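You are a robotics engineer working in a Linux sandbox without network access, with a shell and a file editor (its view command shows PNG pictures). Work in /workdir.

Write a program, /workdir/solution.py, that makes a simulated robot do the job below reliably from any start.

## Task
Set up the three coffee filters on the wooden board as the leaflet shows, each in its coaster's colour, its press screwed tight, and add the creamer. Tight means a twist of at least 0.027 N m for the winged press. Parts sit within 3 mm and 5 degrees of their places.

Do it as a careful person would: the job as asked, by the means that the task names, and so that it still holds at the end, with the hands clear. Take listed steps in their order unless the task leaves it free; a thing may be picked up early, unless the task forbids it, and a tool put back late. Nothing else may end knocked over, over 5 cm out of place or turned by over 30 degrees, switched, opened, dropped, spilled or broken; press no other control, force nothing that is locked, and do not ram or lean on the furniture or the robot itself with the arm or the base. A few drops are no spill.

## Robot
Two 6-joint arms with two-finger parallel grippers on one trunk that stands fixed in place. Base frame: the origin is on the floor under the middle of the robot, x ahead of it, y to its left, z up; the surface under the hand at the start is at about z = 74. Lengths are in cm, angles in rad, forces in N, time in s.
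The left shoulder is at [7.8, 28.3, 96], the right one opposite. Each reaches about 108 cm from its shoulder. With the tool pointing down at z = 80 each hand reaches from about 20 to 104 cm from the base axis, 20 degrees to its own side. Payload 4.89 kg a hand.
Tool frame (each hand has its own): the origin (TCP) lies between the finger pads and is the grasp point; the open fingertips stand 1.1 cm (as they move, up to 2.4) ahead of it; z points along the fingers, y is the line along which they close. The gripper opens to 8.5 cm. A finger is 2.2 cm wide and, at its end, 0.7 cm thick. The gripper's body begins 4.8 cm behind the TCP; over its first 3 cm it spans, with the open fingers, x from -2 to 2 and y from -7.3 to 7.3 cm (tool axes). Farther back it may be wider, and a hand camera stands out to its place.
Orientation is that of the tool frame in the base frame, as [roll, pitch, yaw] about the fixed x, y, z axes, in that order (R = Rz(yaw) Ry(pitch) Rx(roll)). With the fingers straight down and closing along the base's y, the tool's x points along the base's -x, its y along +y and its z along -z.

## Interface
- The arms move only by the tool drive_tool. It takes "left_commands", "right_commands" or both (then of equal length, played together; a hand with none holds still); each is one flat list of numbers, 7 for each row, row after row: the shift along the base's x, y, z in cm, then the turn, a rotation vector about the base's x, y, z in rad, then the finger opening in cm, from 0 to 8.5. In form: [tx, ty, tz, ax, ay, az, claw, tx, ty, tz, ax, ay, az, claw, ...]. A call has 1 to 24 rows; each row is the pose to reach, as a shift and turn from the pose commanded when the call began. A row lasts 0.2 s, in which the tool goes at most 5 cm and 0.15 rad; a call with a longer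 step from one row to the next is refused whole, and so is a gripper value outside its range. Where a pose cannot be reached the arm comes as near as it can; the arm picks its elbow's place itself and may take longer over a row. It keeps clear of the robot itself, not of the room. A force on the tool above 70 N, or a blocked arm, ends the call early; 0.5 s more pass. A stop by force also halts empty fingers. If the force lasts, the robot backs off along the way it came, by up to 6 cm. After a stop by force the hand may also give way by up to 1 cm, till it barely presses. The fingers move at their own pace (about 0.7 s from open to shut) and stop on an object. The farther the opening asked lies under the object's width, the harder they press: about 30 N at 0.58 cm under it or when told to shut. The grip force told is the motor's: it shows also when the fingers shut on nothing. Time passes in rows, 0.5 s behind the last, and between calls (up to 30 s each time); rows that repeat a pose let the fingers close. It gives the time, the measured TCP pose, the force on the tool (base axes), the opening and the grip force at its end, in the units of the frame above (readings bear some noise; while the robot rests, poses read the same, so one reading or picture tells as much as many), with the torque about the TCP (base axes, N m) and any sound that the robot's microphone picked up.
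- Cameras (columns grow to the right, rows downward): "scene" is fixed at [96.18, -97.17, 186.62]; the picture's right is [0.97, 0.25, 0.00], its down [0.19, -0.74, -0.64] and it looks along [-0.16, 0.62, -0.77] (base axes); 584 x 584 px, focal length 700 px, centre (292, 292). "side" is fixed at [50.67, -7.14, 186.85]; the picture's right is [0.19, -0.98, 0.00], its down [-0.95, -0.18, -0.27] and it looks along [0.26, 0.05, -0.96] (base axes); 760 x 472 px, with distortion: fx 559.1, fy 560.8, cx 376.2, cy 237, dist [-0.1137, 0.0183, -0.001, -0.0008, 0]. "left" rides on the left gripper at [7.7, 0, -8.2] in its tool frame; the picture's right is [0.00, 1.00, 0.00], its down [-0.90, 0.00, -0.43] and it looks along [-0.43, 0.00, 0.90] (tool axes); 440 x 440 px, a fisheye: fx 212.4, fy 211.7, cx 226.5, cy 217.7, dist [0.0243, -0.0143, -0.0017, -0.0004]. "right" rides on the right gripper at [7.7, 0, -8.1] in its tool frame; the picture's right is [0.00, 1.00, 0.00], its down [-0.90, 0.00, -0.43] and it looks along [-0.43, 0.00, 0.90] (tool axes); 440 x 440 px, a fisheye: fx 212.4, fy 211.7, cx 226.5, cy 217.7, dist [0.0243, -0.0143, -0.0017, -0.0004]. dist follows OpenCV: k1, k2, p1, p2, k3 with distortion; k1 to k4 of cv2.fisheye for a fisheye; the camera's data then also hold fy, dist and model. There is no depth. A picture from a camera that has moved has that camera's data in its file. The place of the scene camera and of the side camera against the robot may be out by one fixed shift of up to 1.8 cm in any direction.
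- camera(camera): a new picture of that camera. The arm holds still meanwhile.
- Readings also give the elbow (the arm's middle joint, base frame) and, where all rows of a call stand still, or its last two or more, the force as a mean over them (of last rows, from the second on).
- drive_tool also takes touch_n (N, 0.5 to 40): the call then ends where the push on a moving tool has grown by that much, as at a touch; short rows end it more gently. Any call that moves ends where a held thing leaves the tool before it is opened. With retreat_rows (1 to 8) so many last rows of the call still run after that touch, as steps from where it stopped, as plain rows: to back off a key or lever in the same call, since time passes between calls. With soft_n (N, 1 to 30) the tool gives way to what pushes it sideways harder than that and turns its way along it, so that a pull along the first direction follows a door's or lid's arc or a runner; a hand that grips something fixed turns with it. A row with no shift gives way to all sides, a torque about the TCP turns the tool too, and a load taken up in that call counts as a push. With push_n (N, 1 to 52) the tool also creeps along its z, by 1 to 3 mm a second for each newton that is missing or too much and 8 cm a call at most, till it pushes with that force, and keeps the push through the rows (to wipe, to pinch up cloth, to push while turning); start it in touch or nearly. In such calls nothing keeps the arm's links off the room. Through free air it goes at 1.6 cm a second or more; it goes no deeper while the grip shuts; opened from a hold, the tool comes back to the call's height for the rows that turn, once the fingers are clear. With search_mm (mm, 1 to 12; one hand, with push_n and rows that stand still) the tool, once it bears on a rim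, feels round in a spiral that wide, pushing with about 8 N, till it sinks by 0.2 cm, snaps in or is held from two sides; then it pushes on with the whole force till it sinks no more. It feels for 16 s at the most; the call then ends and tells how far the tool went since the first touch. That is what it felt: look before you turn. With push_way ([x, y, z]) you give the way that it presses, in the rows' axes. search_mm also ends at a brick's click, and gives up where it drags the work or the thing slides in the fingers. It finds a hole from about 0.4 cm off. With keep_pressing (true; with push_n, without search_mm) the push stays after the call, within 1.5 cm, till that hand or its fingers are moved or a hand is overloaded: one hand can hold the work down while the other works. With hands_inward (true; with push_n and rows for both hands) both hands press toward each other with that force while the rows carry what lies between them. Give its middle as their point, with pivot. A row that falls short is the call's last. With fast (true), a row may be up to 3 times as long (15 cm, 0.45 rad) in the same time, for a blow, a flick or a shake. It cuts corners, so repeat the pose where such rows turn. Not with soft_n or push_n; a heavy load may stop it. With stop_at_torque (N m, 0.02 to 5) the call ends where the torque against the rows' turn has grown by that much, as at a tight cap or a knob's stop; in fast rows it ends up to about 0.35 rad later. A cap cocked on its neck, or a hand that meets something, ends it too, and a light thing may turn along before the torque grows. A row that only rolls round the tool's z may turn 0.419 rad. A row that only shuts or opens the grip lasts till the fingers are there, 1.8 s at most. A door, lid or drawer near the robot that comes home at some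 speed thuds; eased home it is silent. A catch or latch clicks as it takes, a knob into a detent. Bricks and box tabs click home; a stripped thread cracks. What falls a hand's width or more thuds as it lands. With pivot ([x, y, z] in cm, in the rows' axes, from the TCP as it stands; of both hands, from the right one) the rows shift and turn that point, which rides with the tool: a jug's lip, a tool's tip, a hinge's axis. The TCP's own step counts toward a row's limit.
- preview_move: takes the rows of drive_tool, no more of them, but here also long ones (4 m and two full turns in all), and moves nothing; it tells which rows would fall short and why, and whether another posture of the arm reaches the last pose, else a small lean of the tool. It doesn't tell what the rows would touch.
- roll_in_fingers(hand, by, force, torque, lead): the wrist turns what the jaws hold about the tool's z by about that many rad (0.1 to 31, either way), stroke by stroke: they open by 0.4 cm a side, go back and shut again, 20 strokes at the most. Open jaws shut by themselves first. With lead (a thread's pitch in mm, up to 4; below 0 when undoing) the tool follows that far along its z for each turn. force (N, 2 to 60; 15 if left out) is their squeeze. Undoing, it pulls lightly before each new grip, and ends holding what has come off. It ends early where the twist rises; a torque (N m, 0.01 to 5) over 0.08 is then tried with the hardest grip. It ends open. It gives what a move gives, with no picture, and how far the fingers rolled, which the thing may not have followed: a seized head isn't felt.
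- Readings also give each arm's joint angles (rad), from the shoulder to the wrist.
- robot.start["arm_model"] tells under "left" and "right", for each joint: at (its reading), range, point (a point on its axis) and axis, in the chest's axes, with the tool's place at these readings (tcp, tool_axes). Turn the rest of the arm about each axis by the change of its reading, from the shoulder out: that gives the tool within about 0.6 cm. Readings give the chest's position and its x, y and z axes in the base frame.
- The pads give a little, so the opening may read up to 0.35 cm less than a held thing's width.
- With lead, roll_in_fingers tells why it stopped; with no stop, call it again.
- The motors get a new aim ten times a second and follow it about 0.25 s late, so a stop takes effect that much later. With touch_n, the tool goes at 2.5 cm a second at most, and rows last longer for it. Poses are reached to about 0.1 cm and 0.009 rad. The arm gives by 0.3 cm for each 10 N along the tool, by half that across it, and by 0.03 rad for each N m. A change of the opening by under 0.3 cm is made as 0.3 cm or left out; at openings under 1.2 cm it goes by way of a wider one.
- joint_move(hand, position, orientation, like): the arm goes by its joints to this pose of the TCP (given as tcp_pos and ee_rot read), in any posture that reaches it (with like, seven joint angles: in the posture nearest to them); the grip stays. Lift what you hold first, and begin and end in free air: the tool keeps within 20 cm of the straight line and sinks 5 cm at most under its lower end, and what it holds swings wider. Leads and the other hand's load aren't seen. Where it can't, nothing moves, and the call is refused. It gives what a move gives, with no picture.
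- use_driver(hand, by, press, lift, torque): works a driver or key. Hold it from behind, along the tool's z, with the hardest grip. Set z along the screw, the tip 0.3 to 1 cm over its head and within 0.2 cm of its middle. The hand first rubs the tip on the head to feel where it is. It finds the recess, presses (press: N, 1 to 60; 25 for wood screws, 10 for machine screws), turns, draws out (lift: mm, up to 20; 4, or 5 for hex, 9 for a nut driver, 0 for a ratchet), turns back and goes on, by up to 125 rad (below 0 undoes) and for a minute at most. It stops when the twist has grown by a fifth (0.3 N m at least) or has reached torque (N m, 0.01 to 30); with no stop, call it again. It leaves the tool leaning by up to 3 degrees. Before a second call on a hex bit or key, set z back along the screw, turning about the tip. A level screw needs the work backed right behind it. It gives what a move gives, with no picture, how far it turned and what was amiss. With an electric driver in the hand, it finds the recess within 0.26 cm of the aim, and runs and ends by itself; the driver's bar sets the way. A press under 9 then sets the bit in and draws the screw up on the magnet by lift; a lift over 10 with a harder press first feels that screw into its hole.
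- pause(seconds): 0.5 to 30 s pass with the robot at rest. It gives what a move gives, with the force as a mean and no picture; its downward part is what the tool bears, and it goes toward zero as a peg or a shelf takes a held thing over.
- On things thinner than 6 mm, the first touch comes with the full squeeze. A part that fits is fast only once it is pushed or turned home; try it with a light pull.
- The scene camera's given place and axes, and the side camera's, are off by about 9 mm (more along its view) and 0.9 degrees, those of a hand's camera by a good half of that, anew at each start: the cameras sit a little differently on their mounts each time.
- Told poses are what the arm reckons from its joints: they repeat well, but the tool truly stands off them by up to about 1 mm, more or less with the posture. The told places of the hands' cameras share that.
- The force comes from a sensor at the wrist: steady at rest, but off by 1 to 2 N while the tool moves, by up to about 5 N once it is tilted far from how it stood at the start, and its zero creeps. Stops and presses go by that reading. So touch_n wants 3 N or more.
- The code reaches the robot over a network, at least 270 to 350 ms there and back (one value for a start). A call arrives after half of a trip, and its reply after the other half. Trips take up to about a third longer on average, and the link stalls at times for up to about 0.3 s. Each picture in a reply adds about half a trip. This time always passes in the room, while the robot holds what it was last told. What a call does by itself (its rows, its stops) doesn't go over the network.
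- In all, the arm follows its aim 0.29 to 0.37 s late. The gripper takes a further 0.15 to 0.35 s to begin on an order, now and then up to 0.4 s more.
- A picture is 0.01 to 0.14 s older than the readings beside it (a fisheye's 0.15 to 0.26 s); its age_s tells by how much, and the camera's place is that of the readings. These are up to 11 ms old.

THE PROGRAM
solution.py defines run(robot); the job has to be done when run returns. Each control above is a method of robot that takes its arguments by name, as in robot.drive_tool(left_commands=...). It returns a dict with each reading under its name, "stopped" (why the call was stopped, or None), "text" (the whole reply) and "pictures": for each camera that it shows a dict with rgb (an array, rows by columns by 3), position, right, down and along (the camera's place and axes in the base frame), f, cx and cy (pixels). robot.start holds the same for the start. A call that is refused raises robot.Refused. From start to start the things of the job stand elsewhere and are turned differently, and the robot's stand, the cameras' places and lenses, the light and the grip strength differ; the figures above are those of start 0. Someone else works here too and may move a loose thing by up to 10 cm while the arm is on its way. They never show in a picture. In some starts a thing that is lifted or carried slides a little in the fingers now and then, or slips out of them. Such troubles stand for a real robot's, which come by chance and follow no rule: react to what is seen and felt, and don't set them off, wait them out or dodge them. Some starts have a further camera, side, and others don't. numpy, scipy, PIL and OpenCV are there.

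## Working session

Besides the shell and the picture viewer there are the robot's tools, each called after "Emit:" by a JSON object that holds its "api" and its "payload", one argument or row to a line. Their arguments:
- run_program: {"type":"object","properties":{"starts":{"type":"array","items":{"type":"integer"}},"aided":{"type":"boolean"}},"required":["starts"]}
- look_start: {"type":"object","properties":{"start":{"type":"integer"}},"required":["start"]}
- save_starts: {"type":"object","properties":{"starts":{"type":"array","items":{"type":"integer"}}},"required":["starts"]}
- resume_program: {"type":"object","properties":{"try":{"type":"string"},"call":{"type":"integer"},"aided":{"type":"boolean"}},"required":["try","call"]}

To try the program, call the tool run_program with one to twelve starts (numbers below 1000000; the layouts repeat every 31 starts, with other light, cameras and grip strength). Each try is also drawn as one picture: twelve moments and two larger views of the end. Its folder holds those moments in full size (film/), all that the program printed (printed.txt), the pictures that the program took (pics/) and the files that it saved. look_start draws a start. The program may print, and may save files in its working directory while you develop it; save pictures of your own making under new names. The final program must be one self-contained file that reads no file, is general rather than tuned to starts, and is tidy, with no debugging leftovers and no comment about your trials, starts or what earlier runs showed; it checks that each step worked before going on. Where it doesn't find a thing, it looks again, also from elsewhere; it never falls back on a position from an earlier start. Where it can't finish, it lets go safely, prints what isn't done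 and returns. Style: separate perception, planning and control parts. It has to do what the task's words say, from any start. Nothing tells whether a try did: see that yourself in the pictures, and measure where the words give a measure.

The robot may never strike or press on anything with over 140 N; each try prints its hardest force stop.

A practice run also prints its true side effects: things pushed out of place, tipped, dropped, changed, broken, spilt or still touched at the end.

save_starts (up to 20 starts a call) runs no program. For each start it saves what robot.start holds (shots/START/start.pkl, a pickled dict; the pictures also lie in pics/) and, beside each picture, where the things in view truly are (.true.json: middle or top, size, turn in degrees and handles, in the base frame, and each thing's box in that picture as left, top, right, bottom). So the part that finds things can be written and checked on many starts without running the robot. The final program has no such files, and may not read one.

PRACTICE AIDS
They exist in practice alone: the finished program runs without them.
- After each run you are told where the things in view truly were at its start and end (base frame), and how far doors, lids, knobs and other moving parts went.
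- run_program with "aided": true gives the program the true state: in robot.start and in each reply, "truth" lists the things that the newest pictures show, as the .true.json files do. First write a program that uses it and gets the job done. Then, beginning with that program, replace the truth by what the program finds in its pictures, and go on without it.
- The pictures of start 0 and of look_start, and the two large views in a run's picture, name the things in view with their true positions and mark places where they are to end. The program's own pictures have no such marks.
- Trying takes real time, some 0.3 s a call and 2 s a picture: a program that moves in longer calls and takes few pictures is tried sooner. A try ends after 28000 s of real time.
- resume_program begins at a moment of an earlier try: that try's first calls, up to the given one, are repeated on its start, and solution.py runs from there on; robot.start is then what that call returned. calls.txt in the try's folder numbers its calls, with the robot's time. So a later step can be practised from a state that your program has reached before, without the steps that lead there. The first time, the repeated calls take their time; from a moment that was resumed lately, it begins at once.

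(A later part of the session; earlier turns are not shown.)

```bash
cd /workdir && sed -n 420,530p src/s1_perception.py
```

```text
            best, best_support = part, support - 0.1
    return best


def overlap(sighting, part):
    gap = (sighting.frame @ shift(z=sighting.kind.height / 2))[:3, 3] - part.middle
    return (np.linalg.norm(gap[:2]) < 0.75 * (sighting.kind.radius + part.kind.radius)
            and abs(gap[2]) < (sighting.kind.height + part.kind.height) / 2 - 1.0)


def is_gone(picture, part, others):
    """Whether the picture clearly shows bare table where the part was."""
    if picture.sharpness(part.middle) < 25:
        return False
    values = evidence(picture, part.colour, [other for other in others if other is not part])
    shown = np.abs(values[picture.covered([part])]).sum() / picture.sharpness(part.middle)
    sighting = match_silhouettes([picture], [values], part.kind, [rest_of(part)], part.middle[:2], 0.6)[0]
    return shown > 2.0 * part.kind.radius ** 2 and sighting.quality < (0.25 if part.kind is PRESS else 0.35)


def find_again(picture, part, others):
    """The frame of a loose part that is still about where it was, or None."""
    others = [other for other in others if other is not part]
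    frame, fit = fit_loose([picture], part, others)
    if fit.support < SURE and part.on_table and picture.sharpness(part.middle):
        rests = all_round(rest_of(part), range(-30, 31, 6) if part.lying or part.kind is PRESS else [0])
        best = max(match_silhouettes([picture], [evidence(picture, part.colour, others)], part.kind, rests,
                                     part.middle[:2]), key=lambda sighting: sighting.gain)
        if best.quality < 0.35:
            return None
        frame, fit = max((frame, fit), fit_loose([picture], Part(part.kind, part.colour, best.frame), others),
                         key=lambda entry: entry[1].support)
    return frame if fit.support > 0.28 else None


def fit_pose(views, kind, frame, axes, spread, starts=(np.zeros(6),), floor=-1.0, lead=0.04,
             reaches=(0.2, 0.15, 0.12, 0.08, 0.05, 0.05)):
    """Refines a frame by small shifts and turns along the given axes, from the best of several starts.

    views: pictures with their usable pixels. The first start is the expected one, and is kept unless
    another has more support by the lead.
    """
    def moved(values):
        return axes @ nudge(values) @ inverse(axes) @ frame

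    def place(values):
        return [Outline(picture, usable, kind, picture.back @ moved(values), floor) for picture, usable in views]

    fits = [fit_edges(place, start, spread, reaches) for start in starts]
    fit = max(fits, key=lambda fit: fit.support + lead * (fit is fits[0]))
    return moved(fit.values), fit


def fit_in_hand(picture, tool, part, others):
    """The frame of the held part, which may have slid or swung between the pads; None if too little of it shows."""
    depths = np.append(np.arange(0, part.kind.sag, 0.35), -0.35)
    slides = [np.append(-depth * tool[2, :3], np.zeros(3)) for depth in depths]
    swings = [np.array([0, 0, 0, 0, angle * DEG, 0]) for angle in (-16, -8, 8, 16)]
    frame, fit = fit_pose([(picture, in_front(picture, part, others))], part.kind, part.frame, tool,
                          (0.08, 0.05, 0.08, 0.002, 0.012, 0.002), slides + swings, lead=0.08)
    return frame if fit.support > 0.35 and fit.count > 45 else None


def fit_on_stack(pictures, part, others, loose=False):
    """The frame of a part on its coaster or stack; if loose, it may also sit high or askew."""
    spread = (0.3, 0.3, 0.25, 0.04, 0.04, 1e-4) if loose else (0.3, 0.3, 0.05, 1e-4, 1e-4, 1e-4)
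    starts = [np.zeros(6)] + [np.append(step, np.zeros(3)) for step in circle(0.3, 0, 4)]
    if loose:
        starts += [np.array([0, 0, 0.4, *(0.14 * way[:2]), 0]) for way in circle(1, 0, 4)] + [0.9 * np.eye(6)[2]]
    floor = part.kind.sink - 0.05 if part.kind in (GLASS, CREAMER, PLATE, CUP) else -1.0
    return fit_pose([(picture, in_front(picture, part, others)) for picture in pictures], part.kind, part.frame,
                    shift(*part.frame[:3, 3]), spread, starts, floor)


def shows_colour(pictures, part, others):
    """Whether the part's silhouette is filled with its colour."""
    if part.colour == "grey":
        return True
    tints = [picture.tints[part.colour][picture.covered([part]) & in_front(picture, part, others)]
             for picture in pictures]
    return np.concatenate(tints + [[0.0]]).mean() > 0.7


def fit_knobs(picture, cup, others):
    """The frame of a cup on its stack, with the heading that its knobs now have."""
    frame = fit_on_stack([picture], cup, others)[0]
    frame = turned_to_knobs([picture], Part(CUP, cup.colour, shift(*(frame - cup.frame)[:2, 3]) @ cup.frame))
    return fit_pose([(picture, in_front(picture, cup, others))], CUP, frame, shift(*frame[:3, 3]),
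                    (0.1, 0.1, 1e-4, 1e-5, 1e-5, 0.1), floor=CUP.sink, reaches=(0.15, 0.1, 0.08, 0.05, 0.05))[0]


def fit_in_cup(pictures, press, cup):
    """The frame of a press that stands in a cup, with its wing at any heading."""
    opening = carry(cup.frame, circle(2.2, CUP.height, 20))
    above = carry(press.frame, np.vstack([circle(1.3, z, 12) for z in (3.6, 5.6)]))
    views = [(picture, picture.clear & picture.silhouette([opening, above])) for picture in pictures]
    starts = [np.array([0, 0, TABLE + level - press.frame[2, 3], 0, 0, angle * DEG])
              for level in (THREAD_START, THREAD_END, PRESS.seat) for angle in range(0, 180, 15)]
    return fit_pose(views, PRESS, press.frame, shift(*press.frame[:3, 3]), (0.1, 0.1, 0.2, 0.02, 0.02, 0.2), starts,
                    reaches=(0.15, 0.1, 0.08, 0.05))


def sits_right(kind, offset):
    """Whether a part that stands so far off its seat is home; a press may be anywhere on its thread."""
    lowest = THREAD_END - PRESS.seat if kind is PRESS else 0.0
    return (np.linalg.norm(offset[:2, 3]) < 0.55 and lowest - 0.4 < offset[2, 3] < 0.35
            and tilt_of(offset) < 4.5 * DEG)
```

```bash
cd /workdir && cat src/s2_planning.py
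```

```text
from s0_model import *  # build: drop

# ============================================================================
# Planning
# ============================================================================

HEADINGS = np.arange(0, 360, 15) * DEG
LEANS = np.array([0, 15, -15, 25, -25, 35, -35, 42, -42, 49, -49, 56, -56, 63, -63]) * DEG
ROOMY = 2.0             # a gap from which more room is no better
TIGHT = 0.25            # the least gap that a pose may have
PAD_OVER_TABLE = 0.25
APPROACH = 7.0          # how far from a grip the hand looks, and withdraws to
HOVER = 1.2             # the gap over a rim before a part is lowered into it
CAMERA, CAMERA_AXIS = np.array([7.7, 0.0, -8.15]), np.array([-0.43, 0.0, 0.9])

OVER_KNOBS = (4.3, 5.5)
# Where a fallen part can be taken: from its foot or its top, the band as seen from there, its width.
FALLEN_HOLDS = {GLASS: [(False, GLASS.band, GLASS.width), (True, (4.8, 7.5), 5.25)],
                CREAMER: [(False, CREAMER.band, CREAMER.width)],
                PLATE: [(True, (1.25, 1.87), 4.8)],
                CUP: [(False, OVER_KNOBS, CUP.width), (True, (3.0, 5.5), CUP.width)],
                LID: [(False, (-0.5, 0.85), 5.76)]}
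# Tilts, in degrees, from which flat parts drop back onto their feet.
DROPS_UPRIGHT = {LID: (25, 42), PLATE: (56, 68)}

# How a lid goes onto its cup: its low side is hooked over the rim, drawn against it, and it is levelled.
# Each stage gives how far that side is out from the cup and above its place there, and the tilt.
HINGING = ((0.6, 1.2, 17 * DEG), (0.6, 0.0, 17 * DEG), (-0.15, 0.0, 17 * DEG), (-0.15, 0.0, 0.0), (0.0, -1.0, 0.0))

# A part in the hand: its frame is in the tool frame.
Load = namedtuple("Load", "part frame")
# A way to take a part. A "firm" one is good enough to set the part up with.
Grip = namedtuple("Grip", "frame width cost firm")
# Where a part goes: the spot, the ways it may lie there, how far it sinks, and the parts that bear it.
Goal = namedtuple("Goal", "spot rests sink bearers")
Transfer = namedtuple("Transfer", "part side grip goal cost")


def opening_for(width):
    return min(8.5, width + 2.0)


def backed_off(frames, distance=APPROACH):
    """Tool frames withdrawn between straight up and straight back."""
    frames = np.array(frames)
    frames[..., :3, 3] += distance * unit(Z - frames[..., :3, 2])
    return frames


def lift_of(part):
    """The rise that frees a part from what it is on."""
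    return shift(z=3.0 if part.on_table else 3.0 + part.kind.sink)


def over_table(frame, width):
    """The tool frame, raised as far as its pads need to stay off the table, and by how much."""
    pads = np.vstack([piece.centres for opening in (width, opening_for(width))
                      for piece in hand_pieces(opening) if piece.radius == 0])
    rise = max(0.0, TABLE + PAD_OVER_TABLE - carry(frame, pads)[:, 2].min())
    return shift(z=rise) @ frame, rise


def band_grip(lean, band, width):
    """The tool frame, in a part's, that centres the pads on a band of it."""
    low, high = band
    frame = tool_frame(0, 0, 0, 0, lean)
    pad = carry(frame, np.array(list(itertools.product(
        np.linspace(-1.1, 1.1, 23), [0], fingertip(width) - np.linspace(0, 3.75, 38)))))
    lowest = pad[:, 2].min()
    middle = pad[pad[:, 2] <= lowest + high - low, 0].mean()
    return shift(-middle, 0, low - lowest) @ frame


def upright_grips(part):
    kind = part.kind
    for lean in LEANS:
        cost = (lean / (40 * DEG)) ** 2 * (2 if kind in (PLATE, LID) else 1) + 0.3 * (lean < 0)
        grip, over_knobs = (band_grip(lean, band, kind.width) for band in (kind.band, OVER_KNOBS))
        for angle in (0, np.pi) if kind is PRESS else HEADINGS:
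            if kind is CUP and abs(wrap(angle, np.pi)) > 31 * DEG:
                yield Grip(part.frame @ turn(Z * angle) @ over_knobs, kind.width, cost + 1.5, True)
            else:
                yield Grip(part.frame @ turn(Z * angle) @ grip, kind.width, cost,
                           kind is not PRESS or abs(lean) < 30 * DEG)


def fallen_grips(part):
    """Across a part that lies on its side or upside down, with the fingers closing about level."""
    level = heading(part.frame[2, :2])
    angles = np.array([level + flip + aside * DEG for flip in (0, np.pi) for aside in (0, 15, -15)])
    for from_foot, band, width in FALLEN_HOLDS[part.kind]:
        end = shift(z=part.kind.height) @ turn(X * np.pi) if from_foot else UPRIGHT
        for lean in np.array([35, 42, 49, 56, 63, 70, 80, 90]) * DEG:
            for angle, way in itertools.product(angles if part.lying else HEADINGS, (1, -1)):
                grip = part.frame @ turn(Z * angle) @ end @ band_grip(way * lean, band, width)
                if grip[2, 2] < -np.cos(66 * DEG) and over_table(grip, width)[1] == 0:
                    yield Grip(grip, width, 8 * grip[2, 1] ** 2, False)


def lying_press_grips(part):
    """By the wing, the stem, the disc or its two ends."""
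    frame = part.frame
    if abs(frame[2, 0]) > 0.9:
        wing = frame if frame[2, 0] < 0 else frame @ turn(Z * np.pi)
        for lean, flip in itertools.product(np.array([42, 48, 54, 60, 64, 75, 88]) * DEG, (0, np.pi)):
            grip = wing @ band_grip(lean, PRESS.band, PRESS.width) @ turn(Z * flip)
            yield Grip(over_table(grip, PRESS.width)[0], PRESS.width, 0.3 * abs(lean / (54 * DEG) - 1), False)
    level = shift(*frame[:3, 3]) @ turn(Z * heading(frame[:, 2])) @ turn(Y * (tilt_of(frame) - 90 * DEG))
    holds = [(2.6, 0.96, 0, range(-60, 21, 10), (0, 15, -15, 28, -28), 0.5, 0.6),
             (0.1, 4.3, 0, range(10, 61, 10), (0, 15, -15), 0.4, 2.0),
             (2.6, 5.2, 90, range(-60, 61, 10), (0,), 1.2, 2.0)]
    for along, width, across, leans, rolls, slack, cost in holds:
        for lean, roll, flip in itertools.product(leans, rolls, (0, np.pi)):
            grip = (level @ shift(x=along) @ tool_frame(0, 0, 0, across * DEG, lean * DEG, roll * DEG)
                    @ shift(z=1.0 - fingertip(width)) @ turn(Z * flip))
            grip, rise = over_table(grip, width)
            if rise <= slack:
                yield Grip(grip, width, cost + (roll / 20) ** 2 + (lean / 60) ** 2, False)


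def grips_for(part):
    if part.upright:
        return list(upright_grips(part))
    return list(lying_press_grips(part) if part.kind is PRESS else fallen_grips(part))


def ways_to_lay(part):
    """Groups of rests in which a part is better placed for what comes next, the best first.

    Let go at a slight tilt, it drops onto its foot. One that cannot be righted in one go is laid
    on its side with its top towards the robot.
    """
    kind, towards_robot = part.kind, range(135, 226, 15)
    if part.upright:
        return [all_round(UPRIGHT)]
    laid = all_round(turn(-Z * part.bearing) @ resting(kind, shift(*-part.frame[:3, 3]) @ part.frame), towards_robot)
    if kind is PRESS:
        return [all_round(UPRIGHT), laid]
    rolls = range(0, 360, 15)
    ways = [all_round(UPRIGHT)] + [[rest for roll in rolls for rest in all_round(tipped(kind, tilt, roll))]
                                   for tilt in DROPS_UPRIGHT.get(kind, ())]
    if part.lying:
        return ways + [laid]
    return ways + [[rest for roll in rolls for rest in all_round(tipped(kind, 90, roll), towards_robot)]]


def densify(poses, step=1.5, angle=0.08):
    pieces = [poses[:1]]
    for a, b in zip(poses, poses[1:]):
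        count = max(np.linalg.norm(b[:3] - a[:3]) / step, np.linalg.norm(b[3:] - a[3:]) / angle)
        pieces.append(np.linspace(a, b, int(count) + 2)[1:])
    return np.vstack(pieces)


def travel(a, b):
    """How long the way between poses is, in cm, a turn counted as the hand's time for it."""
    change = b - a
    return np.maximum(np.linalg.norm(change[..., :3], axis=-1), 30 * np.linalg.norm(change[..., 3:], axis=-1))


def crowding(gaps):
    return (np.maximum(ROOMY - gaps, 0) / ROOMY) ** 2


def body_spheres(side, frames, width):
    """Centres (per frame) and radii of the spheres of a hand and its arm; which are fingers; joint margins."""
    pieces = hand_pieces(width)
    counts = [len(piece.centres) for piece in pieces]
    margin, _, arm = ARMS[side].solve(frames)
    centres = np.concatenate([carry(frames, np.vstack([piece.centres for piece in pieces])), arm], axis=1)
    radii = np.append(np.repeat([piece.radius for piece in pieces], counts), Arm.RADII)
    fingers = np.append(np.repeat([piece.finger for piece in pieces], counts), np.zeros(len(Arm.RADII), bool))
    return centres, radii, fingers, margin


class Planner:
    """Chooses hands, grips, viewpoints and ways that keep clear of everything known."""

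    def __init__(self, world):
        self.world = world
        self.wary = False   # whether to stay above anything that may stand on the table unknown
        self.random = np.random.default_rng(0)

    def park(self, side):
        sign = ARMS[side].sign
        return tool_frame(42, 25 * sign, 103, 0)

    def fixed_gaps(self, centres):
        """Distances of points from the walls, the railing and the leaflet."""
        world = self.world
        local = carry(inverse(world.board), centres)
        x, y, z = np.moveaxis(local, -1, 0)
        wall = np.where(x > TABLE_SPAN[0][0] - 15, TABLE_SPAN[1][1] - 1.0 - y, np.inf)
        railing = np.maximum(y - RAILING_Y - 1.0, z - RAILING_TOP - 1.0)
        leaflet, spare = (world.leaflet, 0.5) if world.leaflet is not None else (world.board @ shift(x=25), 6.0)
        x, y, z = np.moveaxis(carry(inverse(leaflet), centres), -1, 0)
        face = (z - 1.0) * np.sin(LEAFLET_LEAN) - x * np.cos(LEAFLET_LEAN)
        beyond = np.maximum([np.maximum(face, -1.0 - x), np.abs(y) - LEAFLET_WIDTH / 2,
                             z - 1.0 - LEAFLET_LENGTH * np.cos(LEAFLET_LEAN)], 0)
        sheet = np.linalg.norm(beyond, axis=0) - spare
        return np.min([wall, railing, sheet, TABLE_SPAN[0][1] - 1.0 - local[..., 0]], axis=0)

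    def floor_gaps(self, centres, wary):
        """Distances of points from the table (if wary, from what may stand on it) and from the board."""
        local = carry(inverse(self.world.board), centres)
        low, high = np.transpose(BOARD_SPAN)
        outside = np.linalg.norm(np.maximum(np.maximum(low - local[..., :2], local[..., :2] - high), 0), axis=-1)
        height = local[..., 2] - (GLASS.height + 1.0 if wary else 0.0)
        return height, np.hypot(outside, np.maximum(local[..., 2] - BOARD_HEIGHT - COASTER_HEIGHT, 0))

    def gaps(self, side, frames, width, load=None, touch=None, other=None, slack=0.0):
        """The least gap of arm, hand and load at each tool frame; negative where it cannot go.

        touch: for poses in contact, the parts that fingers and load may meet; they may then
        come down to the table too. other: the other hand's frame, if it is not parked.
        """
        centres, radii, near, margin = body_spheres(side, frames, width)
        result = np.full(len(frames), -10.0)
        usable = margin >= -slack
        if not usable.any():
            return result
        frames, centres = frames[usable], centres[usable]
        hand_end = len(radii) - len(Arm.RADII)
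        own = self.between(centres[:, hand_end - 5:hand_end], radii[hand_end - 5:hand_end],
                           centres[:, hand_end:hand_end + Arm.WRIST], Arm.RADII[:Arm.WRIST])
        opposite = SIDES[1 - SIDES.index(side)]
        their, their_radii = body_spheres(opposite, (self.park(opposite) if other is None else other)[None], 8.5)[:2]
        large, their_large = radii > 0.8, their_radii > 0.8
        mutual = self.between(centres[:, large], radii[large], their[:, their_large], their_radii[their_large]) - 3.0
        if load is not None:
            points = carry(frames @ load.frame, load.part.kind.corners[::2])
            centres = np.concatenate([centres, points], axis=1)
            radii = np.append(radii, np.zeros(points.shape[1]))
            near = np.append(near, np.ones(points.shape[1], bool))
        table, board = self.floor_gaps(centres, self.wary)
        if touch is not None:
            table[:, near] = np.where(table[:, near] - radii[near] > -0.2, np.inf, -1.0)
            board[:, len(their_radii):] = np.inf
        gap = np.min([self.fixed_gaps(centres), table, board], axis=0) - radii
        for part in self.world.parts:
            if load is not None and part is load.part:
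                continue
            close = np.abs(centres - part.middle).max(-1) < radii + 8.5
            if touch is not None and part in touch:
                close &= ~near
            points, sizes = centres[close], np.broadcast_to(radii, close.shape)[close]
            for x, y, radius, bottom, top in part.cylinders() if len(points) else ():
                out = np.hypot(points[:, 0] - x, points[:, 1] - y) - radius
                up = np.maximum(points[:, 2] - top, bottom - points[:, 2])
                distance = np.hypot(np.maximum(out, 0), np.maximum(up, 0)) + np.minimum(np.maximum(out, up), 0)
                gap[close] = np.minimum(gap[close], distance - sizes)
        result[usable] = np.min([gap.min(1), own, mutual], axis=0)
        return result

    @staticmethod
    def between(centres, radii, others, other_radii):
        distance = np.linalg.norm(centres[:, :, None] - others[:, None], axis=-1)
        return (distance - radii[:, None] - other_radii).min((1, 2))

    def stroke_costs(self, side, starts, ends, width, load=None, touch=None):
        """How crowded and stretched straight moves without a turn are; infinite where they cannot be made."""
        least = np.full(len(starts), np.inf)
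        for share in (0.0, 1.0, 0.33, 0.67):
            open_ = least > TIGHT
            if open_.any():
                frames = starts[open_] + share * (ends[open_] - starts[open_])
                least[open_] = np.minimum(least[open_], self.gaps(side, frames, width, load, touch))
        margin = np.minimum(ARMS[side].solve(starts)[0], ARMS[side].solve(ends)[0])
        return np.where(least > TIGHT, 5 * crowding(least) + np.maximum(1 - margin / 0.25, 0), np.inf)

    def route(self, side, start, goal, width, load=None, other=None):
        """Poses to pass through from one tool frame to another in free air, or None.

        A hand that starts too near to something has to get away from it and stay away.
        """
        a, b = ARMS[side].poses(np.array([start, goal]))
        slack = max(0.07, 0.03 - ARMS[side].solve(start[None])[0][0])
        up = np.eye(6)[2]
        rises = (0, 3, 7, 12, 18)
        ways = [np.array([a, a + first * up, b + last * up, b]) for first in rises for last in rises]
        best, best_cost = None, np.inf
        for _ in range(4):
            for way in sorted(ways, key=lambda way: travel(way[:-1], way[1:]).sum()):
                length = travel(way[:-1], way[1:]).sum()
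                if length >= best_cost:
                    break
                gaps = self.gaps(side, tool_frames(densify(way)), width, load, other=other, slack=slack)
                cost = length + 25 * crowding(gaps).sum()
                needed = np.clip(np.maximum.accumulate(gaps) - 0.15, -9.0, TIGHT - 0.1)
                if (gaps >= needed).all() and cost < best_cost:
                    best, best_cost = way, cost
            if best is not None:
                return best
            ways = [self.detour(side, a, b) for _ in range(25)]
        return None

    def detour(self, side, a, b):
        """A way with a random bend towards the free air in front of the robot."""
        via = a + self.random.uniform() * (b - a)
        via[:3] += self.random.uniform(0, 1) * (np.array([58, 12 * ARMS[side].sign, 102]) - via[:3])
        via[:3] += self.random.normal(0, 5, 3)
        first, last = self.random.choice([0, 3, 7, 12], 2)
        return np.array([a, a + first * np.eye(6)[2], via, b + last * np.eye(6)[2], b])

    def retreat(self, side, start, width):
        """The roomiest of the tool frames that lie a straight withdrawal away."""
        ends = np.array([backed_off(start), shift(z=APPROACH) @ start, start @ shift(z=-APPROACH)])
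        return ends[np.minimum(self.gaps(side, ends, width, slack=0.07), ROOMY).argmax()]

    def viewpoints(self, side, point, distance, start, slant=0.0, direction=None):
        """Tool frames whose camera has the point in clear view from that far, the best first.

        slant: the wished angle of the view from the vertical; direction: its wished heading.
        """
        sight = np.array([-np.sin(14 * DEG), 0, np.cos(14 * DEG)])
        frames = tool_frames(np.array([(0, 0, 0, angle, lean, 0) for angle in HEADINGS
                                       for lean in np.arange(-50, 51, 10) * DEG]))
        frames[:, :3, 3] = point - carry(frames, (CAMERA + distance * sight)[None])[:, 0]
        looks = frames[:, :3, :3] @ sight
        poses = ARMS[side].poses(frames)
        cost = (np.abs(np.arccos(-looks[:, 2]) - slant) / (15 * DEG)
                + travel(ARMS[side].poses(start[None]), poses) / 40)
        if direction is not None:
            cost += np.abs(wrap(poses[:, 3] - direction)) / (15 * DEG)
        gaps = self.gaps(side, frames, 8.5)
        cost = np.where(gaps > 1.5, cost + 3 * crowding(gaps / 2), np.inf)
        return [frames[i] for i in np.argsort(cost) if np.isfinite(cost[i])]

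    def placings(self, side, load, width, goal, start):
        """Costs and tool frames for putting a held part down at a goal, the best first."""
        frames = goal.spot @ np.array(goal.rests) @ inverse(load.frame)
        frames = frames[(frames[:, 2, 2] < -np.cos(72 * DEG)) & (np.abs(frames[:, 2, 1]) < 0.55)]
        if not len(frames):
            return []
        cost = (self.stroke_costs(side, frames, shift(z=goal.sink + HOVER) @ frames, width, load, goal.bearers)
                + self.stroke_costs(side, frames, backed_off(frames), opening_for(width), None,
                                    (*goal.bearers, load.part)))
        poses = ARMS[side].poses(frames)
        cost += travel(ARMS[side].poses(start[None]), poses) / 80 + (poses[:, 4] / (80 * DEG)) ** 2
        return [(cost[i], frames[i]) for i in np.argsort(cost) if np.isfinite(cost[i])]

    def pickings(self, side, part, grips):
        """Costs of taking a part with each of the grips, the best first."""
        options, touch = [], (part, *self.world.below(part))
        for width in {grip.width for grip in grips}:
            alike = [grip for grip in grips if grip.width == width]
            frames = np.array([grip.frame for grip in alike])
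            cost = self.stroke_costs(side, frames, backed_off(frames), opening_for(width), None, touch)
            fit = np.isfinite(cost)
            if fit.any():
                cost[fit] += self.stroke_costs(side, frames[fit], lift_of(part) @ frames[fit], width, None, touch)
            twist = np.abs(ARMS[side].poses(frames)[:, 3]) / 5
            options += [(c + t + grip.cost, grip) for c, t, grip in zip(cost, twist, alike) if np.isfinite(c)]
        return sorted(options, key=lambda option: option[0])

    def transfer(self, part, goals, busy=None, firm=True):
        """The best hand and grip for taking a part to one of the goals, or None.

        busy: the hand that is out already, and so a little better to use.
        """
        grips = [grip for grip in grips_for(part) if grip.firm or not firm]
        options = sorted(((cost + 0.4 * (side != busy), side, grip) for side in SIDES
                          for cost, grip in self.pickings(side, part, grips)), key=lambda option: option[0])
        found = []
        for cost, side, grip in options[:80]:
            if found and cost + 0.5 > min(transfer.cost for transfer, _ in found):
                break
            load = Load(part, inverse(grip.frame) @ part.frame)
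            for goal in goals:
                found += [(Transfer(part, side, grip, goal, cost + more), frame)
                          for more, frame in self.placings(side, load, grip.width, goal, grip.frame)[:1]]
        for transfer, frame in sorted(found, key=lambda entry: entry[0].cost)[:4]:
            side, grip = transfer.side, transfer.grip
            load = Load(part, inverse(grip.frame) @ part.frame)
            hover = shift(z=transfer.goal.sink + HOVER) @ frame
            if (self.route(side, self.park(side), backed_off(grip.frame), 8.5) is not None
                    and self.route(side, lift_of(part) @ grip.frame, hover, grip.width, load) is not None):
                return transfer
        return None

    def lowering(self, side, load, width, tool, goal):
        """Tool frames from just over a goal to beyond it; tool: the one that has the part at the goal."""
        ways = [np.array([shift(z=goal.sink + 0.6) @ tool, shift(z=-1.4) @ tool])]
        if load.part.kind is LID and goal.bearers:
            place, hinge = tool @ load.frame, np.array([2.6, 0, 0.5])
            rim = shift(*place[:3, 3]) @ shift(z=CUP.seat + CUP.height - LID.seat) @ turn(Z * heading(tool[:, 0]))
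            for towards in (rim, rim @ turn(Z * np.pi)):
                level = inverse(towards @ shift(z=LID.seat - CUP.seat - CUP.height)) @ tool
                ways.append(np.array([towards @ shift(hinge[0] + out, 0, up) @ turn(Y * tilt) @ shift(*-hinge) @ level
                                      for out, up, tilt in HINGING]))
            costs = [self.stroke_costs(side, way[:1], way[1:2], width, load, goal.bearers)[0] for way in ways[1:]]
            return ways[1 + np.argmin(costs)] if np.isfinite(min(costs)) else ways[0]
        return ways[0]

    def free_spots(self, part):
        """Clear places on the table in front of the board, nearest to the part first."""
        spots = []
        for x, y in itertools.product((-20, -14), range(-36, 31, 6)):
            spot = self.world.board @ shift(x, y)
            room = min((np.linalg.norm(other.middle[:2] - spot[:2, 3]) - other.kind.radius
                        for other in self.world.parts if other is not part), default=99.0)
            if room > part.kind.radius + 3.0:
                spots.append((np.linalg.norm(spot[:2, 3] - part.middle[:2]) + abs(y) - 3 * min(room, 12), spot))
        return [spot for _, spot in sorted(spots, key=lambda entry: entry[0])]

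    def sight_of(self, side, hover, width, load, rim):
        """A tool frame near the hover from which the camera sees a rim past the held part."""
        offsets = np.vstack([circle(radius, up, 12) for radius in (4, 6.5, 9) for up in (1.5, 4, 7)])
        frames = np.array([shift(*offset) @ hover for offset in offsets])
        pieces = hand_pieces(width)[:-3]
        held = carry(load.frame, load.part.kind.corners[::2])
        centres = np.vstack([piece.centres for piece in pieces] + [held, (held + held.mean(0)) / 2])
        radii = np.concatenate([np.full(len(piece.centres), piece.radius) for piece in pieces] + [np.zeros(2 * len(held))])
        reach = np.linalg.norm(centres - CAMERA, axis=1)
        rays = carry(inverse(frames), rim) - CAMERA
        hidden = (unit(rays) @ unit(centres - CAMERA).T > np.sqrt(1 - ((radii + 0.8) / reach) ** 2)).any(-1)
        seen = (~hidden & (unit(rays) @ CAMERA_AXIS > np.cos(47 * DEG))).mean(1)
        way = carry(frames, CAMERA[None])[:, 0] - rim.mean(0)
        slant = np.arccos(unit(way)[:, 2])
        gaps = self.gaps(side, frames, width, load)
        cost = (8 * (1 - seen) + (slant / (40 * DEG)) ** 2 + np.linalg.norm(way, axis=1) / 10
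                + np.linalg.norm(offsets, axis=1) / 10 + 3 * crowding(gaps))
        return frames[np.where(gaps > 0.6, cost, np.inf).argmin()] if gaps.max() > 0.6 else hover

    def staging(self, parts, busy):
        """A transfer of one of the parts to a free spot in front, from where it is easier to set up; or None."""
        choices = [(rank, part, rests) for part in parts for rank, rests in enumerate(ways_to_lay(part))]
        for _, part, rests in sorted(choices, key=lambda choice: choice[0]):
            spots = self.free_spots(part)
            for some in (spots[:3], spots[3:9]):
                if transfer := self.transfer(part, [Goal(spot, rests, 0.0, ()) for spot in some], busy, firm=False):
                    return transfer
        return None

    def way_out(self, side, load, width, start):
        """A goal at which the hand can put down what it holds, if need be just as it holds it; or None."""
        part = load.part
        as_held = all_round(resting(part.kind, shift(*-part.frame[:3, 3]) @ part.frame))
        ways = [all_round(UPRIGHT)] + ([all_round(tipped(PRESS, 101.5, roll)) for roll in (0, 180)] * (part.kind is PRESS))
        for rests, spot in itertools.product(ways + [as_held], self.free_spots(part)):
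            goal = Goal(spot, rests, 0.0, ())
            if self.placings(side, load, width, goal, start):
                return goal
        return None

    def screwing(self, top, bearers, busy):
        """The hand that can turn farthest about the vertical over a point, and the headings that it may have."""
        options = []
        for side in SIDES:
            poses = ARMS[side].poses(np.array([tool_frame(*top, angle) for angle in np.arange(0, 360, 5) * DEG]))
            poses = poses[np.argsort(poses[:, 3])]
            frames = tool_frames(poses)
            cost = self.stroke_costs(side, frames, shift(z=3.0) @ frames, 2.0, None, bearers)
            for usable, run in itertools.groupby(range(len(poses)), key=lambda index: np.isfinite(cost[index])):
                run = list(run)
                span = poses[run[0], 3], poses[run[-1], 3]
                if usable and span[1] - span[0] > 200 * DEG:
                    options.append((np.median(cost[run]) - (span[1] - span[0]) + 0.2 * (side != busy), side, span))
        if not options:
            raise Trouble("no hand can turn the press")
        return min(options)[1:]
```

```bash
cd /workdir && cat src/s3_control.py
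```

```text
from s2_planning import *  # build: drop

# ============================================================================
# Control
# ============================================================================

ROW_SHIFT, ROW_TURN, MOST_ROWS = 4.5, 0.13, 23


class Slipped(Trouble):
    """The fingers no longer hold the part."""


class Rig:
    """The robot's hands and hand cameras, with a check after every move."""

    def __init__(self, robot):
        self.robot, self.state = robot, robot.start
        self.opening = {side: min(8.5, self.width(side)) for side in SIDES}
        self.held = dict.fromkeys(SIDES)

    def frame(self, side):
        frame = shift(*self.state[f"{side}_tcp_pos"])
        frame[:3, :3] = Rotation.from_euler("xyz", self.state[f"{side}_ee_rot"]).as_matrix()
        return frame

    def width(self, side):
        return self.state[f"{side}_grip_width"]

    def force(self, side):
        return np.array(self.state[f"{side}_force"])

    def twist(self, side):
        return self.state[f"{side}_torque"][2]

    def photograph(self, side):
        return self.robot.camera(camera=side)["pictures"][side]

    def drive(self, side, frames, **options):
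        """One call through the tool frames. Tells whether it ended at a touch or a search asked for."""
        start = self.frame(side)
        frames = np.array(frames)
        rows = np.column_stack([frames[:, :3, 3] - start[:3, 3],
                                Rotation.from_matrix(frames[:, :3, :3] @ start[:3, :3].T).as_rotvec(),
                                np.full(len(frames), self.opening[side])])
        try:
            self.state = self.robot.drive_tool(**{f"{side}_commands": rows.ravel().tolist()}, **options)
        except self.robot.Refused as refusal:
            raise Trouble(f"a move was refused: {refusal}") from refusal
        stopped = self.state["stopped"] or ""
        if self.held[side] is not None and ("left the tool" in stopped or not self.holds(side)):
            self.held[side] = None
            raise Slipped("it slipped out of the fingers")
        if stopped and "as was asked" not in stopped and "search_mm" not in options:
            raise Trouble(stopped)
        return bool(stopped)

    def holds(self, side):
        return self.state[f"{side}_grip_force"] > 8 and self.width(side) > self.opening[side] + 0.25

    def follow(self, side, poses, pace=1.0):
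        """Goes through the poses in free air, easing in and out of each leg."""
        calls = [[]]
        for a, b in zip(poses, poses[1:]):
            steps = max(np.linalg.norm(b[:3] - a[:3]) / ROW_SHIFT, np.linalg.norm(b[3:] - a[3:]) / ROW_TURN) / pace
            if steps < 0.01:
                continue
            legs = np.linspace(a, b, int(steps / (MOST_ROWS - 4)) + 2)
            count = int(steps / (len(legs) - 1)) + 3
            speeds = np.minimum(np.minimum(np.arange(count), np.arange(count)[::-1]) * 0.4 + 0.35, 1)
            while speeds.max() / speeds.sum() * steps / (len(legs) - 1) > 1:
                speeds = np.insert(speeds, count // 2, 1.0)
            for first, last in zip(legs, legs[1:]):
                if len(calls[-1]) + len(speeds) > MOST_ROWS:
                    calls.append([])
                calls[-1] += list(first + np.cumsum(speeds)[:, None] / speeds.sum() * (last - first))
        for rows in filter(None, calls):
            self.drive(side, tool_frames(np.array(rows + rows[-1:])))
            error = inverse(tool_frames(rows[-1])[0]) @ self.frame(side)
            if np.linalg.norm(error[:3, 3]) > 0.8 or Rotation.from_matrix(error[:3, :3]).magnitude() > 4 * DEG:
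                raise Trouble("the arm fell short of a pose")

    def shift_to(self, side, goal, pace=0.6):
        """A straight move in free air."""
        self.follow(side, ARMS[side].poses(np.array([self.frame(side), goal])), pace)

    def feel_to(self, side, goal, step=0.45, touch=4.0):
        """A slow straight move that ends at a touch. Tells whether it did."""
        a, b = ARMS[side].poses(np.array([self.frame(side), goal]))
        rows = densify(np.array([a, b]), step, 0.03)[1:]
        for first in range(0, len(rows), MOST_ROWS):
            if self.drive(side, tool_frames(rows[first:first + MOST_ROWS]), touch_n=touch):
                return True
        return False

    def feel_for_hole(self, side):
        """Circles with a light push downwards until what the hand holds sinks in."""
        self.drive(side, [self.frame(side)], push_n=4, search_mm=3, push_way=[0, 0, -1])

    def open_to(self, side, opening):
        self.held[side] = None
        if abs(opening - self.opening[side]) > 0.01:
            self.opening[side] = opening
            self.drive(side, [self.frame(side)])

    def close_on(self, side, width):
        """Shuts the fingers on something that thick, or raises."""
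        self.open_to(side, max(0.0, width - 0.8))
        if not self.holds(side) or abs(self.width(side) - width) > 0.5:
            found = self.width(side)
            self.open_to(side, opening_for(max(width, found)))
            raise Trouble(f"the fingers shut to {found:.1f} cm, not to {width:.1f} cm")
        self.held[side] = width

    def spin(self, side, angle, rise=0.0, **options):
        """Turns the upright tool about its axis, after a rise if one is given."""
        start = shift(z=rise) @ self.frame(side)
        turns = [start @ turn(-Z * share) for share in np.linspace(0, angle, int(abs(angle) / 0.36) + 2)[1:]]
        self.drive(side, [start] * (3 if rise else 0) + turns + turns[-1:], **options)


class Winder:
    """Turns an upright wing clockwise, and takes hold of it anew when the wrist runs out of travel."""

    OPENING, RISE = 1.8, 2.8
    GIVE = 0.05     # cm that the arm yields to each newton of push

    def __init__(self, rig, side, point, span, wing):
        """point: where the TCP holds the wing; span: the headings open to the tool; wing: the wing's heading."""
        self.rig, self.side, self.point = rig, side, point
        self.low, self.high = span
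        self.angle = self.high - (self.high - wing) % np.pi
        self.idle_twist = self.push = 0.0

    def frame(self, rise=0.0):
        return shift(z=rise) @ tool_frame(*self.point, self.angle)

    def take_hold(self):
        self.rig.shift_to(self.side, self.frame(1.7))
        if self.rig.feel_to(self.side, self.frame(), 0.35):
            raise Trouble("the fingers did not get round the wing")
        self.idle_twist = self.rig.twist(self.side)
        self.rig.close_on(self.side, PRESS.width)

    def ease_off(self):
        """Takes the push off, which lets the arm, and with it the work, spring back onto the axis."""
        self.rig.drive(self.side, [shift(z=self.GIVE * self.push) @ self.rig.frame(self.side)] * 3)
        self.push = 0.0

    def let_go(self, back=0.0):
        self.rig.open_to(self.side, self.OPENING)
        self.rig.spin(self.side, back, self.RISE)
        self.angle += back

    def wind(self, amount, push):
        """Turns the wing while pushing it down. Returns the twist, in N m, that it met at the end."""
        while amount > 0.01:
            if self.angle - amount < self.low and self.angle + np.pi <= self.high:
                self.let_go(np.pi)
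                self.take_hold()
            stroke = min(amount, self.angle - self.low, np.pi)
            self.rig.spin(self.side, -stroke, push_n=push)
            self.angle, self.push, amount = self.angle - stroke, push, amount - stroke
        return self.rig.twist(self.side) - self.idle_twist
```

```bash
cd /workdir && sed -n 1,290p src/s4_job.py
```

```text
from s1_perception import *  # build: drop
from s3_control import *  # build: drop

# ============================================================================
# The job
# ============================================================================

# Views of the coasters that show how a hand camera sits: slant, and heading from the arm's own.
CALIBRATION_VIEWS = ((0, 0), (0, 75), (35, 30), (35, -35), (0, -75))
# Points of the table, from the middle coaster, that each hand looks at to find the parts.
SURVEY_POINTS = {"left": ((-12, 16), (-8, 40), (18, 40), (14, 14)),
                 "right": ((14, -14), (22, -42), (-8, -45), (-12, -18))}
# How far beside its place a part is aimed, try after try, while it catches on a rim.
AIMS = np.vstack([np.zeros((2, 3)), circle(0.15, 0, 6)[[0, 3, 1, 4, 2, 5]]])
TRIES = 4
TIGHT_TWIST = 0.027
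PUSH, HARD_PUSH = 14.0, 22.0    # N; the push on a press keeps its cup from turning along too soon


class Moved(Trouble):
    """A part is not where the plan had it, but somewhere near the point."""

    def __init__(self, message, point):
        super().__init__(message)
        self.point = point


class Job:
    def __init__(self, robot):
        self.rig, self.world = Rig(robot), World()
        self.planner = Planner(self.world)
        self.mounts = {side: np.eye(4) for side in SIDES}
        self.loads = dict.fromkeys(SIDES)
        self.busy = "right"
        self.stacks = {colour: [] for colour in (*COLOURS, "grey")}
        self.tight = set()

    # ---- moving and looking ------------------------------------------------

    def use(self, side):
        """Makes this hand the one that works; the other one leaves the table."""
        other = SIDES[1 - SIDES.index(side)]
        if np.linalg.norm((self.rig.frame(other) - self.planner.park(other))[:3]) > 1.0:
            self.go(other, self.planner.park(other))
        self.busy = side

    def go(self, side, goal):
        load = self.loads[side]
        way = self.planner.route(side, self.rig.frame(side), goal, max(self.rig.width(side), self.rig.opening[side]),
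                                 load, self.rig.frame(SIDES[1 - SIDES.index(side)]))
        if way is None:
            raise Trouble("there is no clear way")
        self.rig.follow(side, way, 1.0 if load is None else 0.7)

    def look(self, side):
        pieces = []
        for hand in SIDES:
            frame, load = self.rig.frame(hand), self.loads[hand]
            own = hand_pieces(self.rig.width(hand))
            pieces += [(carry(frame, piece.centres), piece.radius) for piece in (own[:-3] if hand == side else own)]
            arm = ARMS[hand].solve(frame[None])[2][0]
            pieces += [(centre[None], radius + 0.5) for centre, radius in zip(arm, Arm.RADII)]
            if load is not None:
                load.part.frame = frame @ load.frame
        return Picture(self.rig.photograph(side), pieces, self.mounts[side], self.world)

    def look_at(self, side, point, distance, slant=0.0, direction=None):
        self.planner.wary = True
        try:
            self.use(side)
            views = self.planner.viewpoints(side, point, distance, self.rig.frame(side), slant, direction)
            if not views:
                raise Trouble("there is no place to look from")
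            self.go(side, views[0])
        finally:
            self.planner.wary = False
        self.rig.open_to(side, 8.5)
        return self.look(side)

    def circle_round(self, point, distance, count):
        """Yields views of a point, one from above and the others from different sides."""
        side = self.busy if abs(point[1]) < 25 else SIDES[int(point[1] < 0)]
        own = heading(point[:2] - Arm.BASE[:2] * [1, ARMS[side].sign])
        for slant, direction in ((12, None), (35, own + 45 * DEG), (35, own - 45 * DEG))[:count]:
            yield self.look_at(side, point, distance, slant * DEG, direction)

    # ---- getting to know the table -----------------------------------------

    def find_board(self):
        for side in SIDES:
            start = self.rig.frame(side)
            self.rig.shift_to(side, tool_frame(min(start[0, 3], 60), np.clip(start[1, 3], -25, 25), 103), 1.0)
        self.rig.shift_to("left", self.planner.park("left"), 1.0)
        for x, y, angle in ((70, -5, 0), (68, -5, 40), (74, -15, 0), (62, 5, 20)):
            self.rig.shift_to("right", tool_frame(x, y, 100, angle * DEG), 1.0)
            found = find_coasters(self.look("right"))
            if found:
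                self.world.board, self.world.colours = found
                return
        raise Trouble("the board with its coasters is not to be seen")

    def survey(self, side, distance=34, slant=0.0):
        return [self.look_at(side, (self.world.board @ shift(*point))[:3, 3], distance, slant)
                for point in SURVEY_POINTS[side]]

    def get_bearings(self):
        """Finds the board, how the hand cameras sit, the leaflet and the parts."""
        world = self.world
        if world.board is None:
            self.find_board()
        row = carry(world.board, np.array([[0, -3.5, BOARD_HEIGHT + COASTER_HEIGHT]]))[0]
        views = {}
        for side in SIDES[::-1]:
            own = -25 * ARMS[side].sign
            views[side] = [self.look_at(side, row, 24, slant * DEG, (own + angle) * DEG)
                           for slant, angle in CALIBRATION_VIEWS] + self.survey(side)
        board, mounts, support = calibrate(views, world.board)
        if support < SURE:
            raise Trouble("the coasters do not show where the cameras sit")
        world.board, self.mounts = board, mounts

        def interpreted():
            for side in SIDES:
                for picture in views[side]:
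                    picture.interpret(self.mounts[side], world)
            return views["left"] + views["right"]

        world.leaflet = find_leaflet(interpreted(), world.board)
        world.parts = []
        world.parts += find_parts(interpreted(), world, ALL_PARTS)
        self.search()

    def search(self, near=None):
        """Looks for the parts that are missing: near a point first, then all over the table."""
        world, pictures = self.world, []
        rounds = [partial(self.circle_round, np.append(near[:2], TABLE), 32, 2)] if near is not None else []
        rounds += [partial(self.survey, side, distance, slant * DEG) for distance, slant in ((34, 0), (28, 30))
                   for side in sorted(SIDES, key=lambda side: side != self.busy)]
        for take_pictures in rounds:
            if not world.missing():
                break
            for picture in take_pictures():
                self.forget_gone(picture)
                pictures.append(picture)
            for part in find_parts(pictures, world, world.missing(), fallen=True):
                close = list(self.circle_round(part.middle, 24, 3))
                world.parts += find_parts(close, world, world.missing(), fallen=True)

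    def forget_gone(self, picture):
        """Forgets the loose parts that the picture no longer shows at their places, and returns them."""
        parts = self.world.parts
        gone = [part for part in parts if not part.placed and part.on_table and is_gone(picture, part, parts)]
        for part in gone:
            print(f"the {part} is no longer where it was")
            self.world.forget(part)
        return gone

    # ---- taking and putting ------------------------------------------------

    def pick(self, transfer):
        rig, (part, side, grip) = self.rig, transfer[:3]
        self.use(side)
        if rig.opening[side] < opening_for(grip.width):
            rig.open_to(side, opening_for(grip.width))
        self.go(side, backed_off(grip.frame))
        picture = self.look(side)
        if gone := self.forget_gone(picture):
            raise Moved("the table has changed", gone[0].middle)
        target = self.regrip(picture, part, grip.frame, 1.0)
        rig.open_to(side, opening_for(grip.width))
        rig.shift_to(side, backed_off(target, 5.0))
        try:
            if rig.feel_to(side, target):
                raise Trouble(f"the fingers touched something on their way to the {part}")
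            target = self.regrip(self.look(side), part, target, 0.5)
            if np.linalg.norm((target - rig.frame(side))[:3, 3]) > 0.15:
                rig.feel_to(side, target, 0.1)
            rig.close_on(side, grip.width)
        except Trouble:
            rig.shift_to(side, backed_off(rig.frame(side)))
            raise
        tool, lift = rig.frame(side), lift_of(part)
        held = inverse(tool) @ part.frame
        gripped = held @ shift(z=np.mean(part.kind.band) if grip.firm else part.kind.height / 2)
        self.loads[side] = Load(part, shift(y=-gripped[1, 3]) @ held)
        rig.shift_to(side, lift @ tool, 0.3)

    def regrip(self, picture, part, tool, limit):
        """The tool frame of a grip, moved with the part to where the picture shows it."""
        middle, bearing = part.middle, part.bearing
        frame = find_again(picture, part, self.world.parts)
        if frame is None:
            self.world.forget(part)
            raise Moved(f"the {part} is not where it was", middle)
        part.frame = frame
        turned = wrap(part.bearing - bearing, np.pi)
        if np.linalg.norm(part.middle - middle) > limit or abs(turned) > 20 * DEG:
            raise Moved(f"the {part} has moved", part.middle)
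        return shift(*part.middle) @ turn(Z * turned * (part.lying or part.kind is PRESS)) @ shift(*-middle) @ tool

    def measure_load(self, side, picture):
        part, tool = self.loads[side].part, self.rig.frame(side)
        frame = fit_in_hand(picture, tool, part, self.world.parts)
        if frame is not None:
            part.frame = frame
            self.loads[side] = Load(part, inverse(tool) @ frame)

    def tool_at(self, side, goal):
        """The best tool frame that has the held part at the goal."""
        options = self.planner.placings(side, self.loads[side], self.rig.width(side), goal, self.rig.frame(side))
        if not options:
            raise Trouble("the hand cannot reach the place as it holds the part")
        return options[0][1]

    def aim(self, side, goal, bearer):
        """Looks at how the part sits in the hand, and at its bearer. Returns the goal as it then stands."""
        view = shift(z=goal.sink + HOVER) @ self.tool_at(side, goal)
        if bearer is not None:
            rim = carry(bearer.frame, circle(2.6, bearer.kind.height, 16))
            view = self.planner.sight_of(side, view, self.rig.width(side), self.loads[side], rim)
        self.go(side, view)
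        picture = self.look(side)
        self.measure_load(side, picture)
        if bearer is None:
            return goal
        self.locate(picture, bearer)
        return goal._replace(spot=shift(*(bearer.frame - goal.spot)[:2, 3]) @ goal.spot)

    def bring(self, side, goal, bearer=None):
        """Lowers the held part onto the goal until it bears. Returns the frame that the part has there."""
        rig = self.rig
        for offset in AIMS:
            aimed = self.aim(side, goal, bearer)
            tool, load = shift(*offset) @ self.tool_at(side, aimed), self.loads[side]
            hover = shift(z=goal.sink + HOVER) @ tool
            self.go(side, hover)
            over, *stages = self.planner.lowering(side, load, rig.width(side), tool, goal)
            rig.shift_to(side, over, 0.4)
            if not any(rig.feel_to(side, stage, 0.22, 3.0) for stage in stages):
                raise Trouble("nothing bore the part where it should stand")
            short = ((rig.frame(side) - tool) @ load.frame)[2, 3]
            if short < (0.35 if bearer and load.part.kind is not PRESS else 0.8):
                return shift(*-offset) @ tool @ load.frame
            rig.shift_to(side, hover, 0.3)
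        raise Trouble("the part does not go into its place")

    def locate(self, picture, part):
        """Corrects where a coaster or a set-up part stands."""
        frame, fit = fit_on_stack(picture, part, self.world.parts)
        if fit.support < 0.35:
            raise Trouble(f"the {part} is not to be seen at its place")
        part.frame = shift(*(frame - part.frame)[:2, 3]) @ part.frame

    def release(self, side, frame):
        self.loads[side].part.frame = frame
        self.loads[side] = None
        self.rig.open_to(side, min(8.5, self.rig.width(side) + 1.4))
        self.rig.shift_to(side, backed_off(self.rig.frame(side), APPROACH - 1), 0.4)

    def put_aside(self, side, goal):
        part = self.loads[side].part
        self.release(side, self.bring(side, goal))
        if tilt_of(part.frame) > 5 * DEG and (part.kind is not PRESS or abs(part.frame[2, 0]) < 0.9):
            self.world.forget(part)
            self.search(part.middle)

    def fetch(self, kind, colour):
        """Gets a part for the step into a hand, moving it or its neighbours first if need be. Returns the hand."""
        goal = self.goal_for(kind, colour)
        for _ in range(6):
            if not self.world.loose(kind, colour):
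                self.search()
            parts = self.world.loose(kind, colour)
            if not parts:
                raise Trouble("no such part is to be seen")
            direct = [transfer for part in parts if (transfer := self.planner.transfer(part, [goal], self.busy))]
            try:
                if direct:
                    best = min(direct, key=lambda transfer: transfer.cost)
                    self.pick(best)
                    return best.side
                self.make_room(parts)
            except Moved as change:
                print(change)
                self.search(change.point)
        raise Trouble("the part could not be brought within reach")

    def make_room(self, parts):
        """Moves one of the parts to a free spot or, if none can be taken, a near neighbour."""
        neighbours = sorted((other for other in self.world.parts if not other.placed and other not in parts),
```

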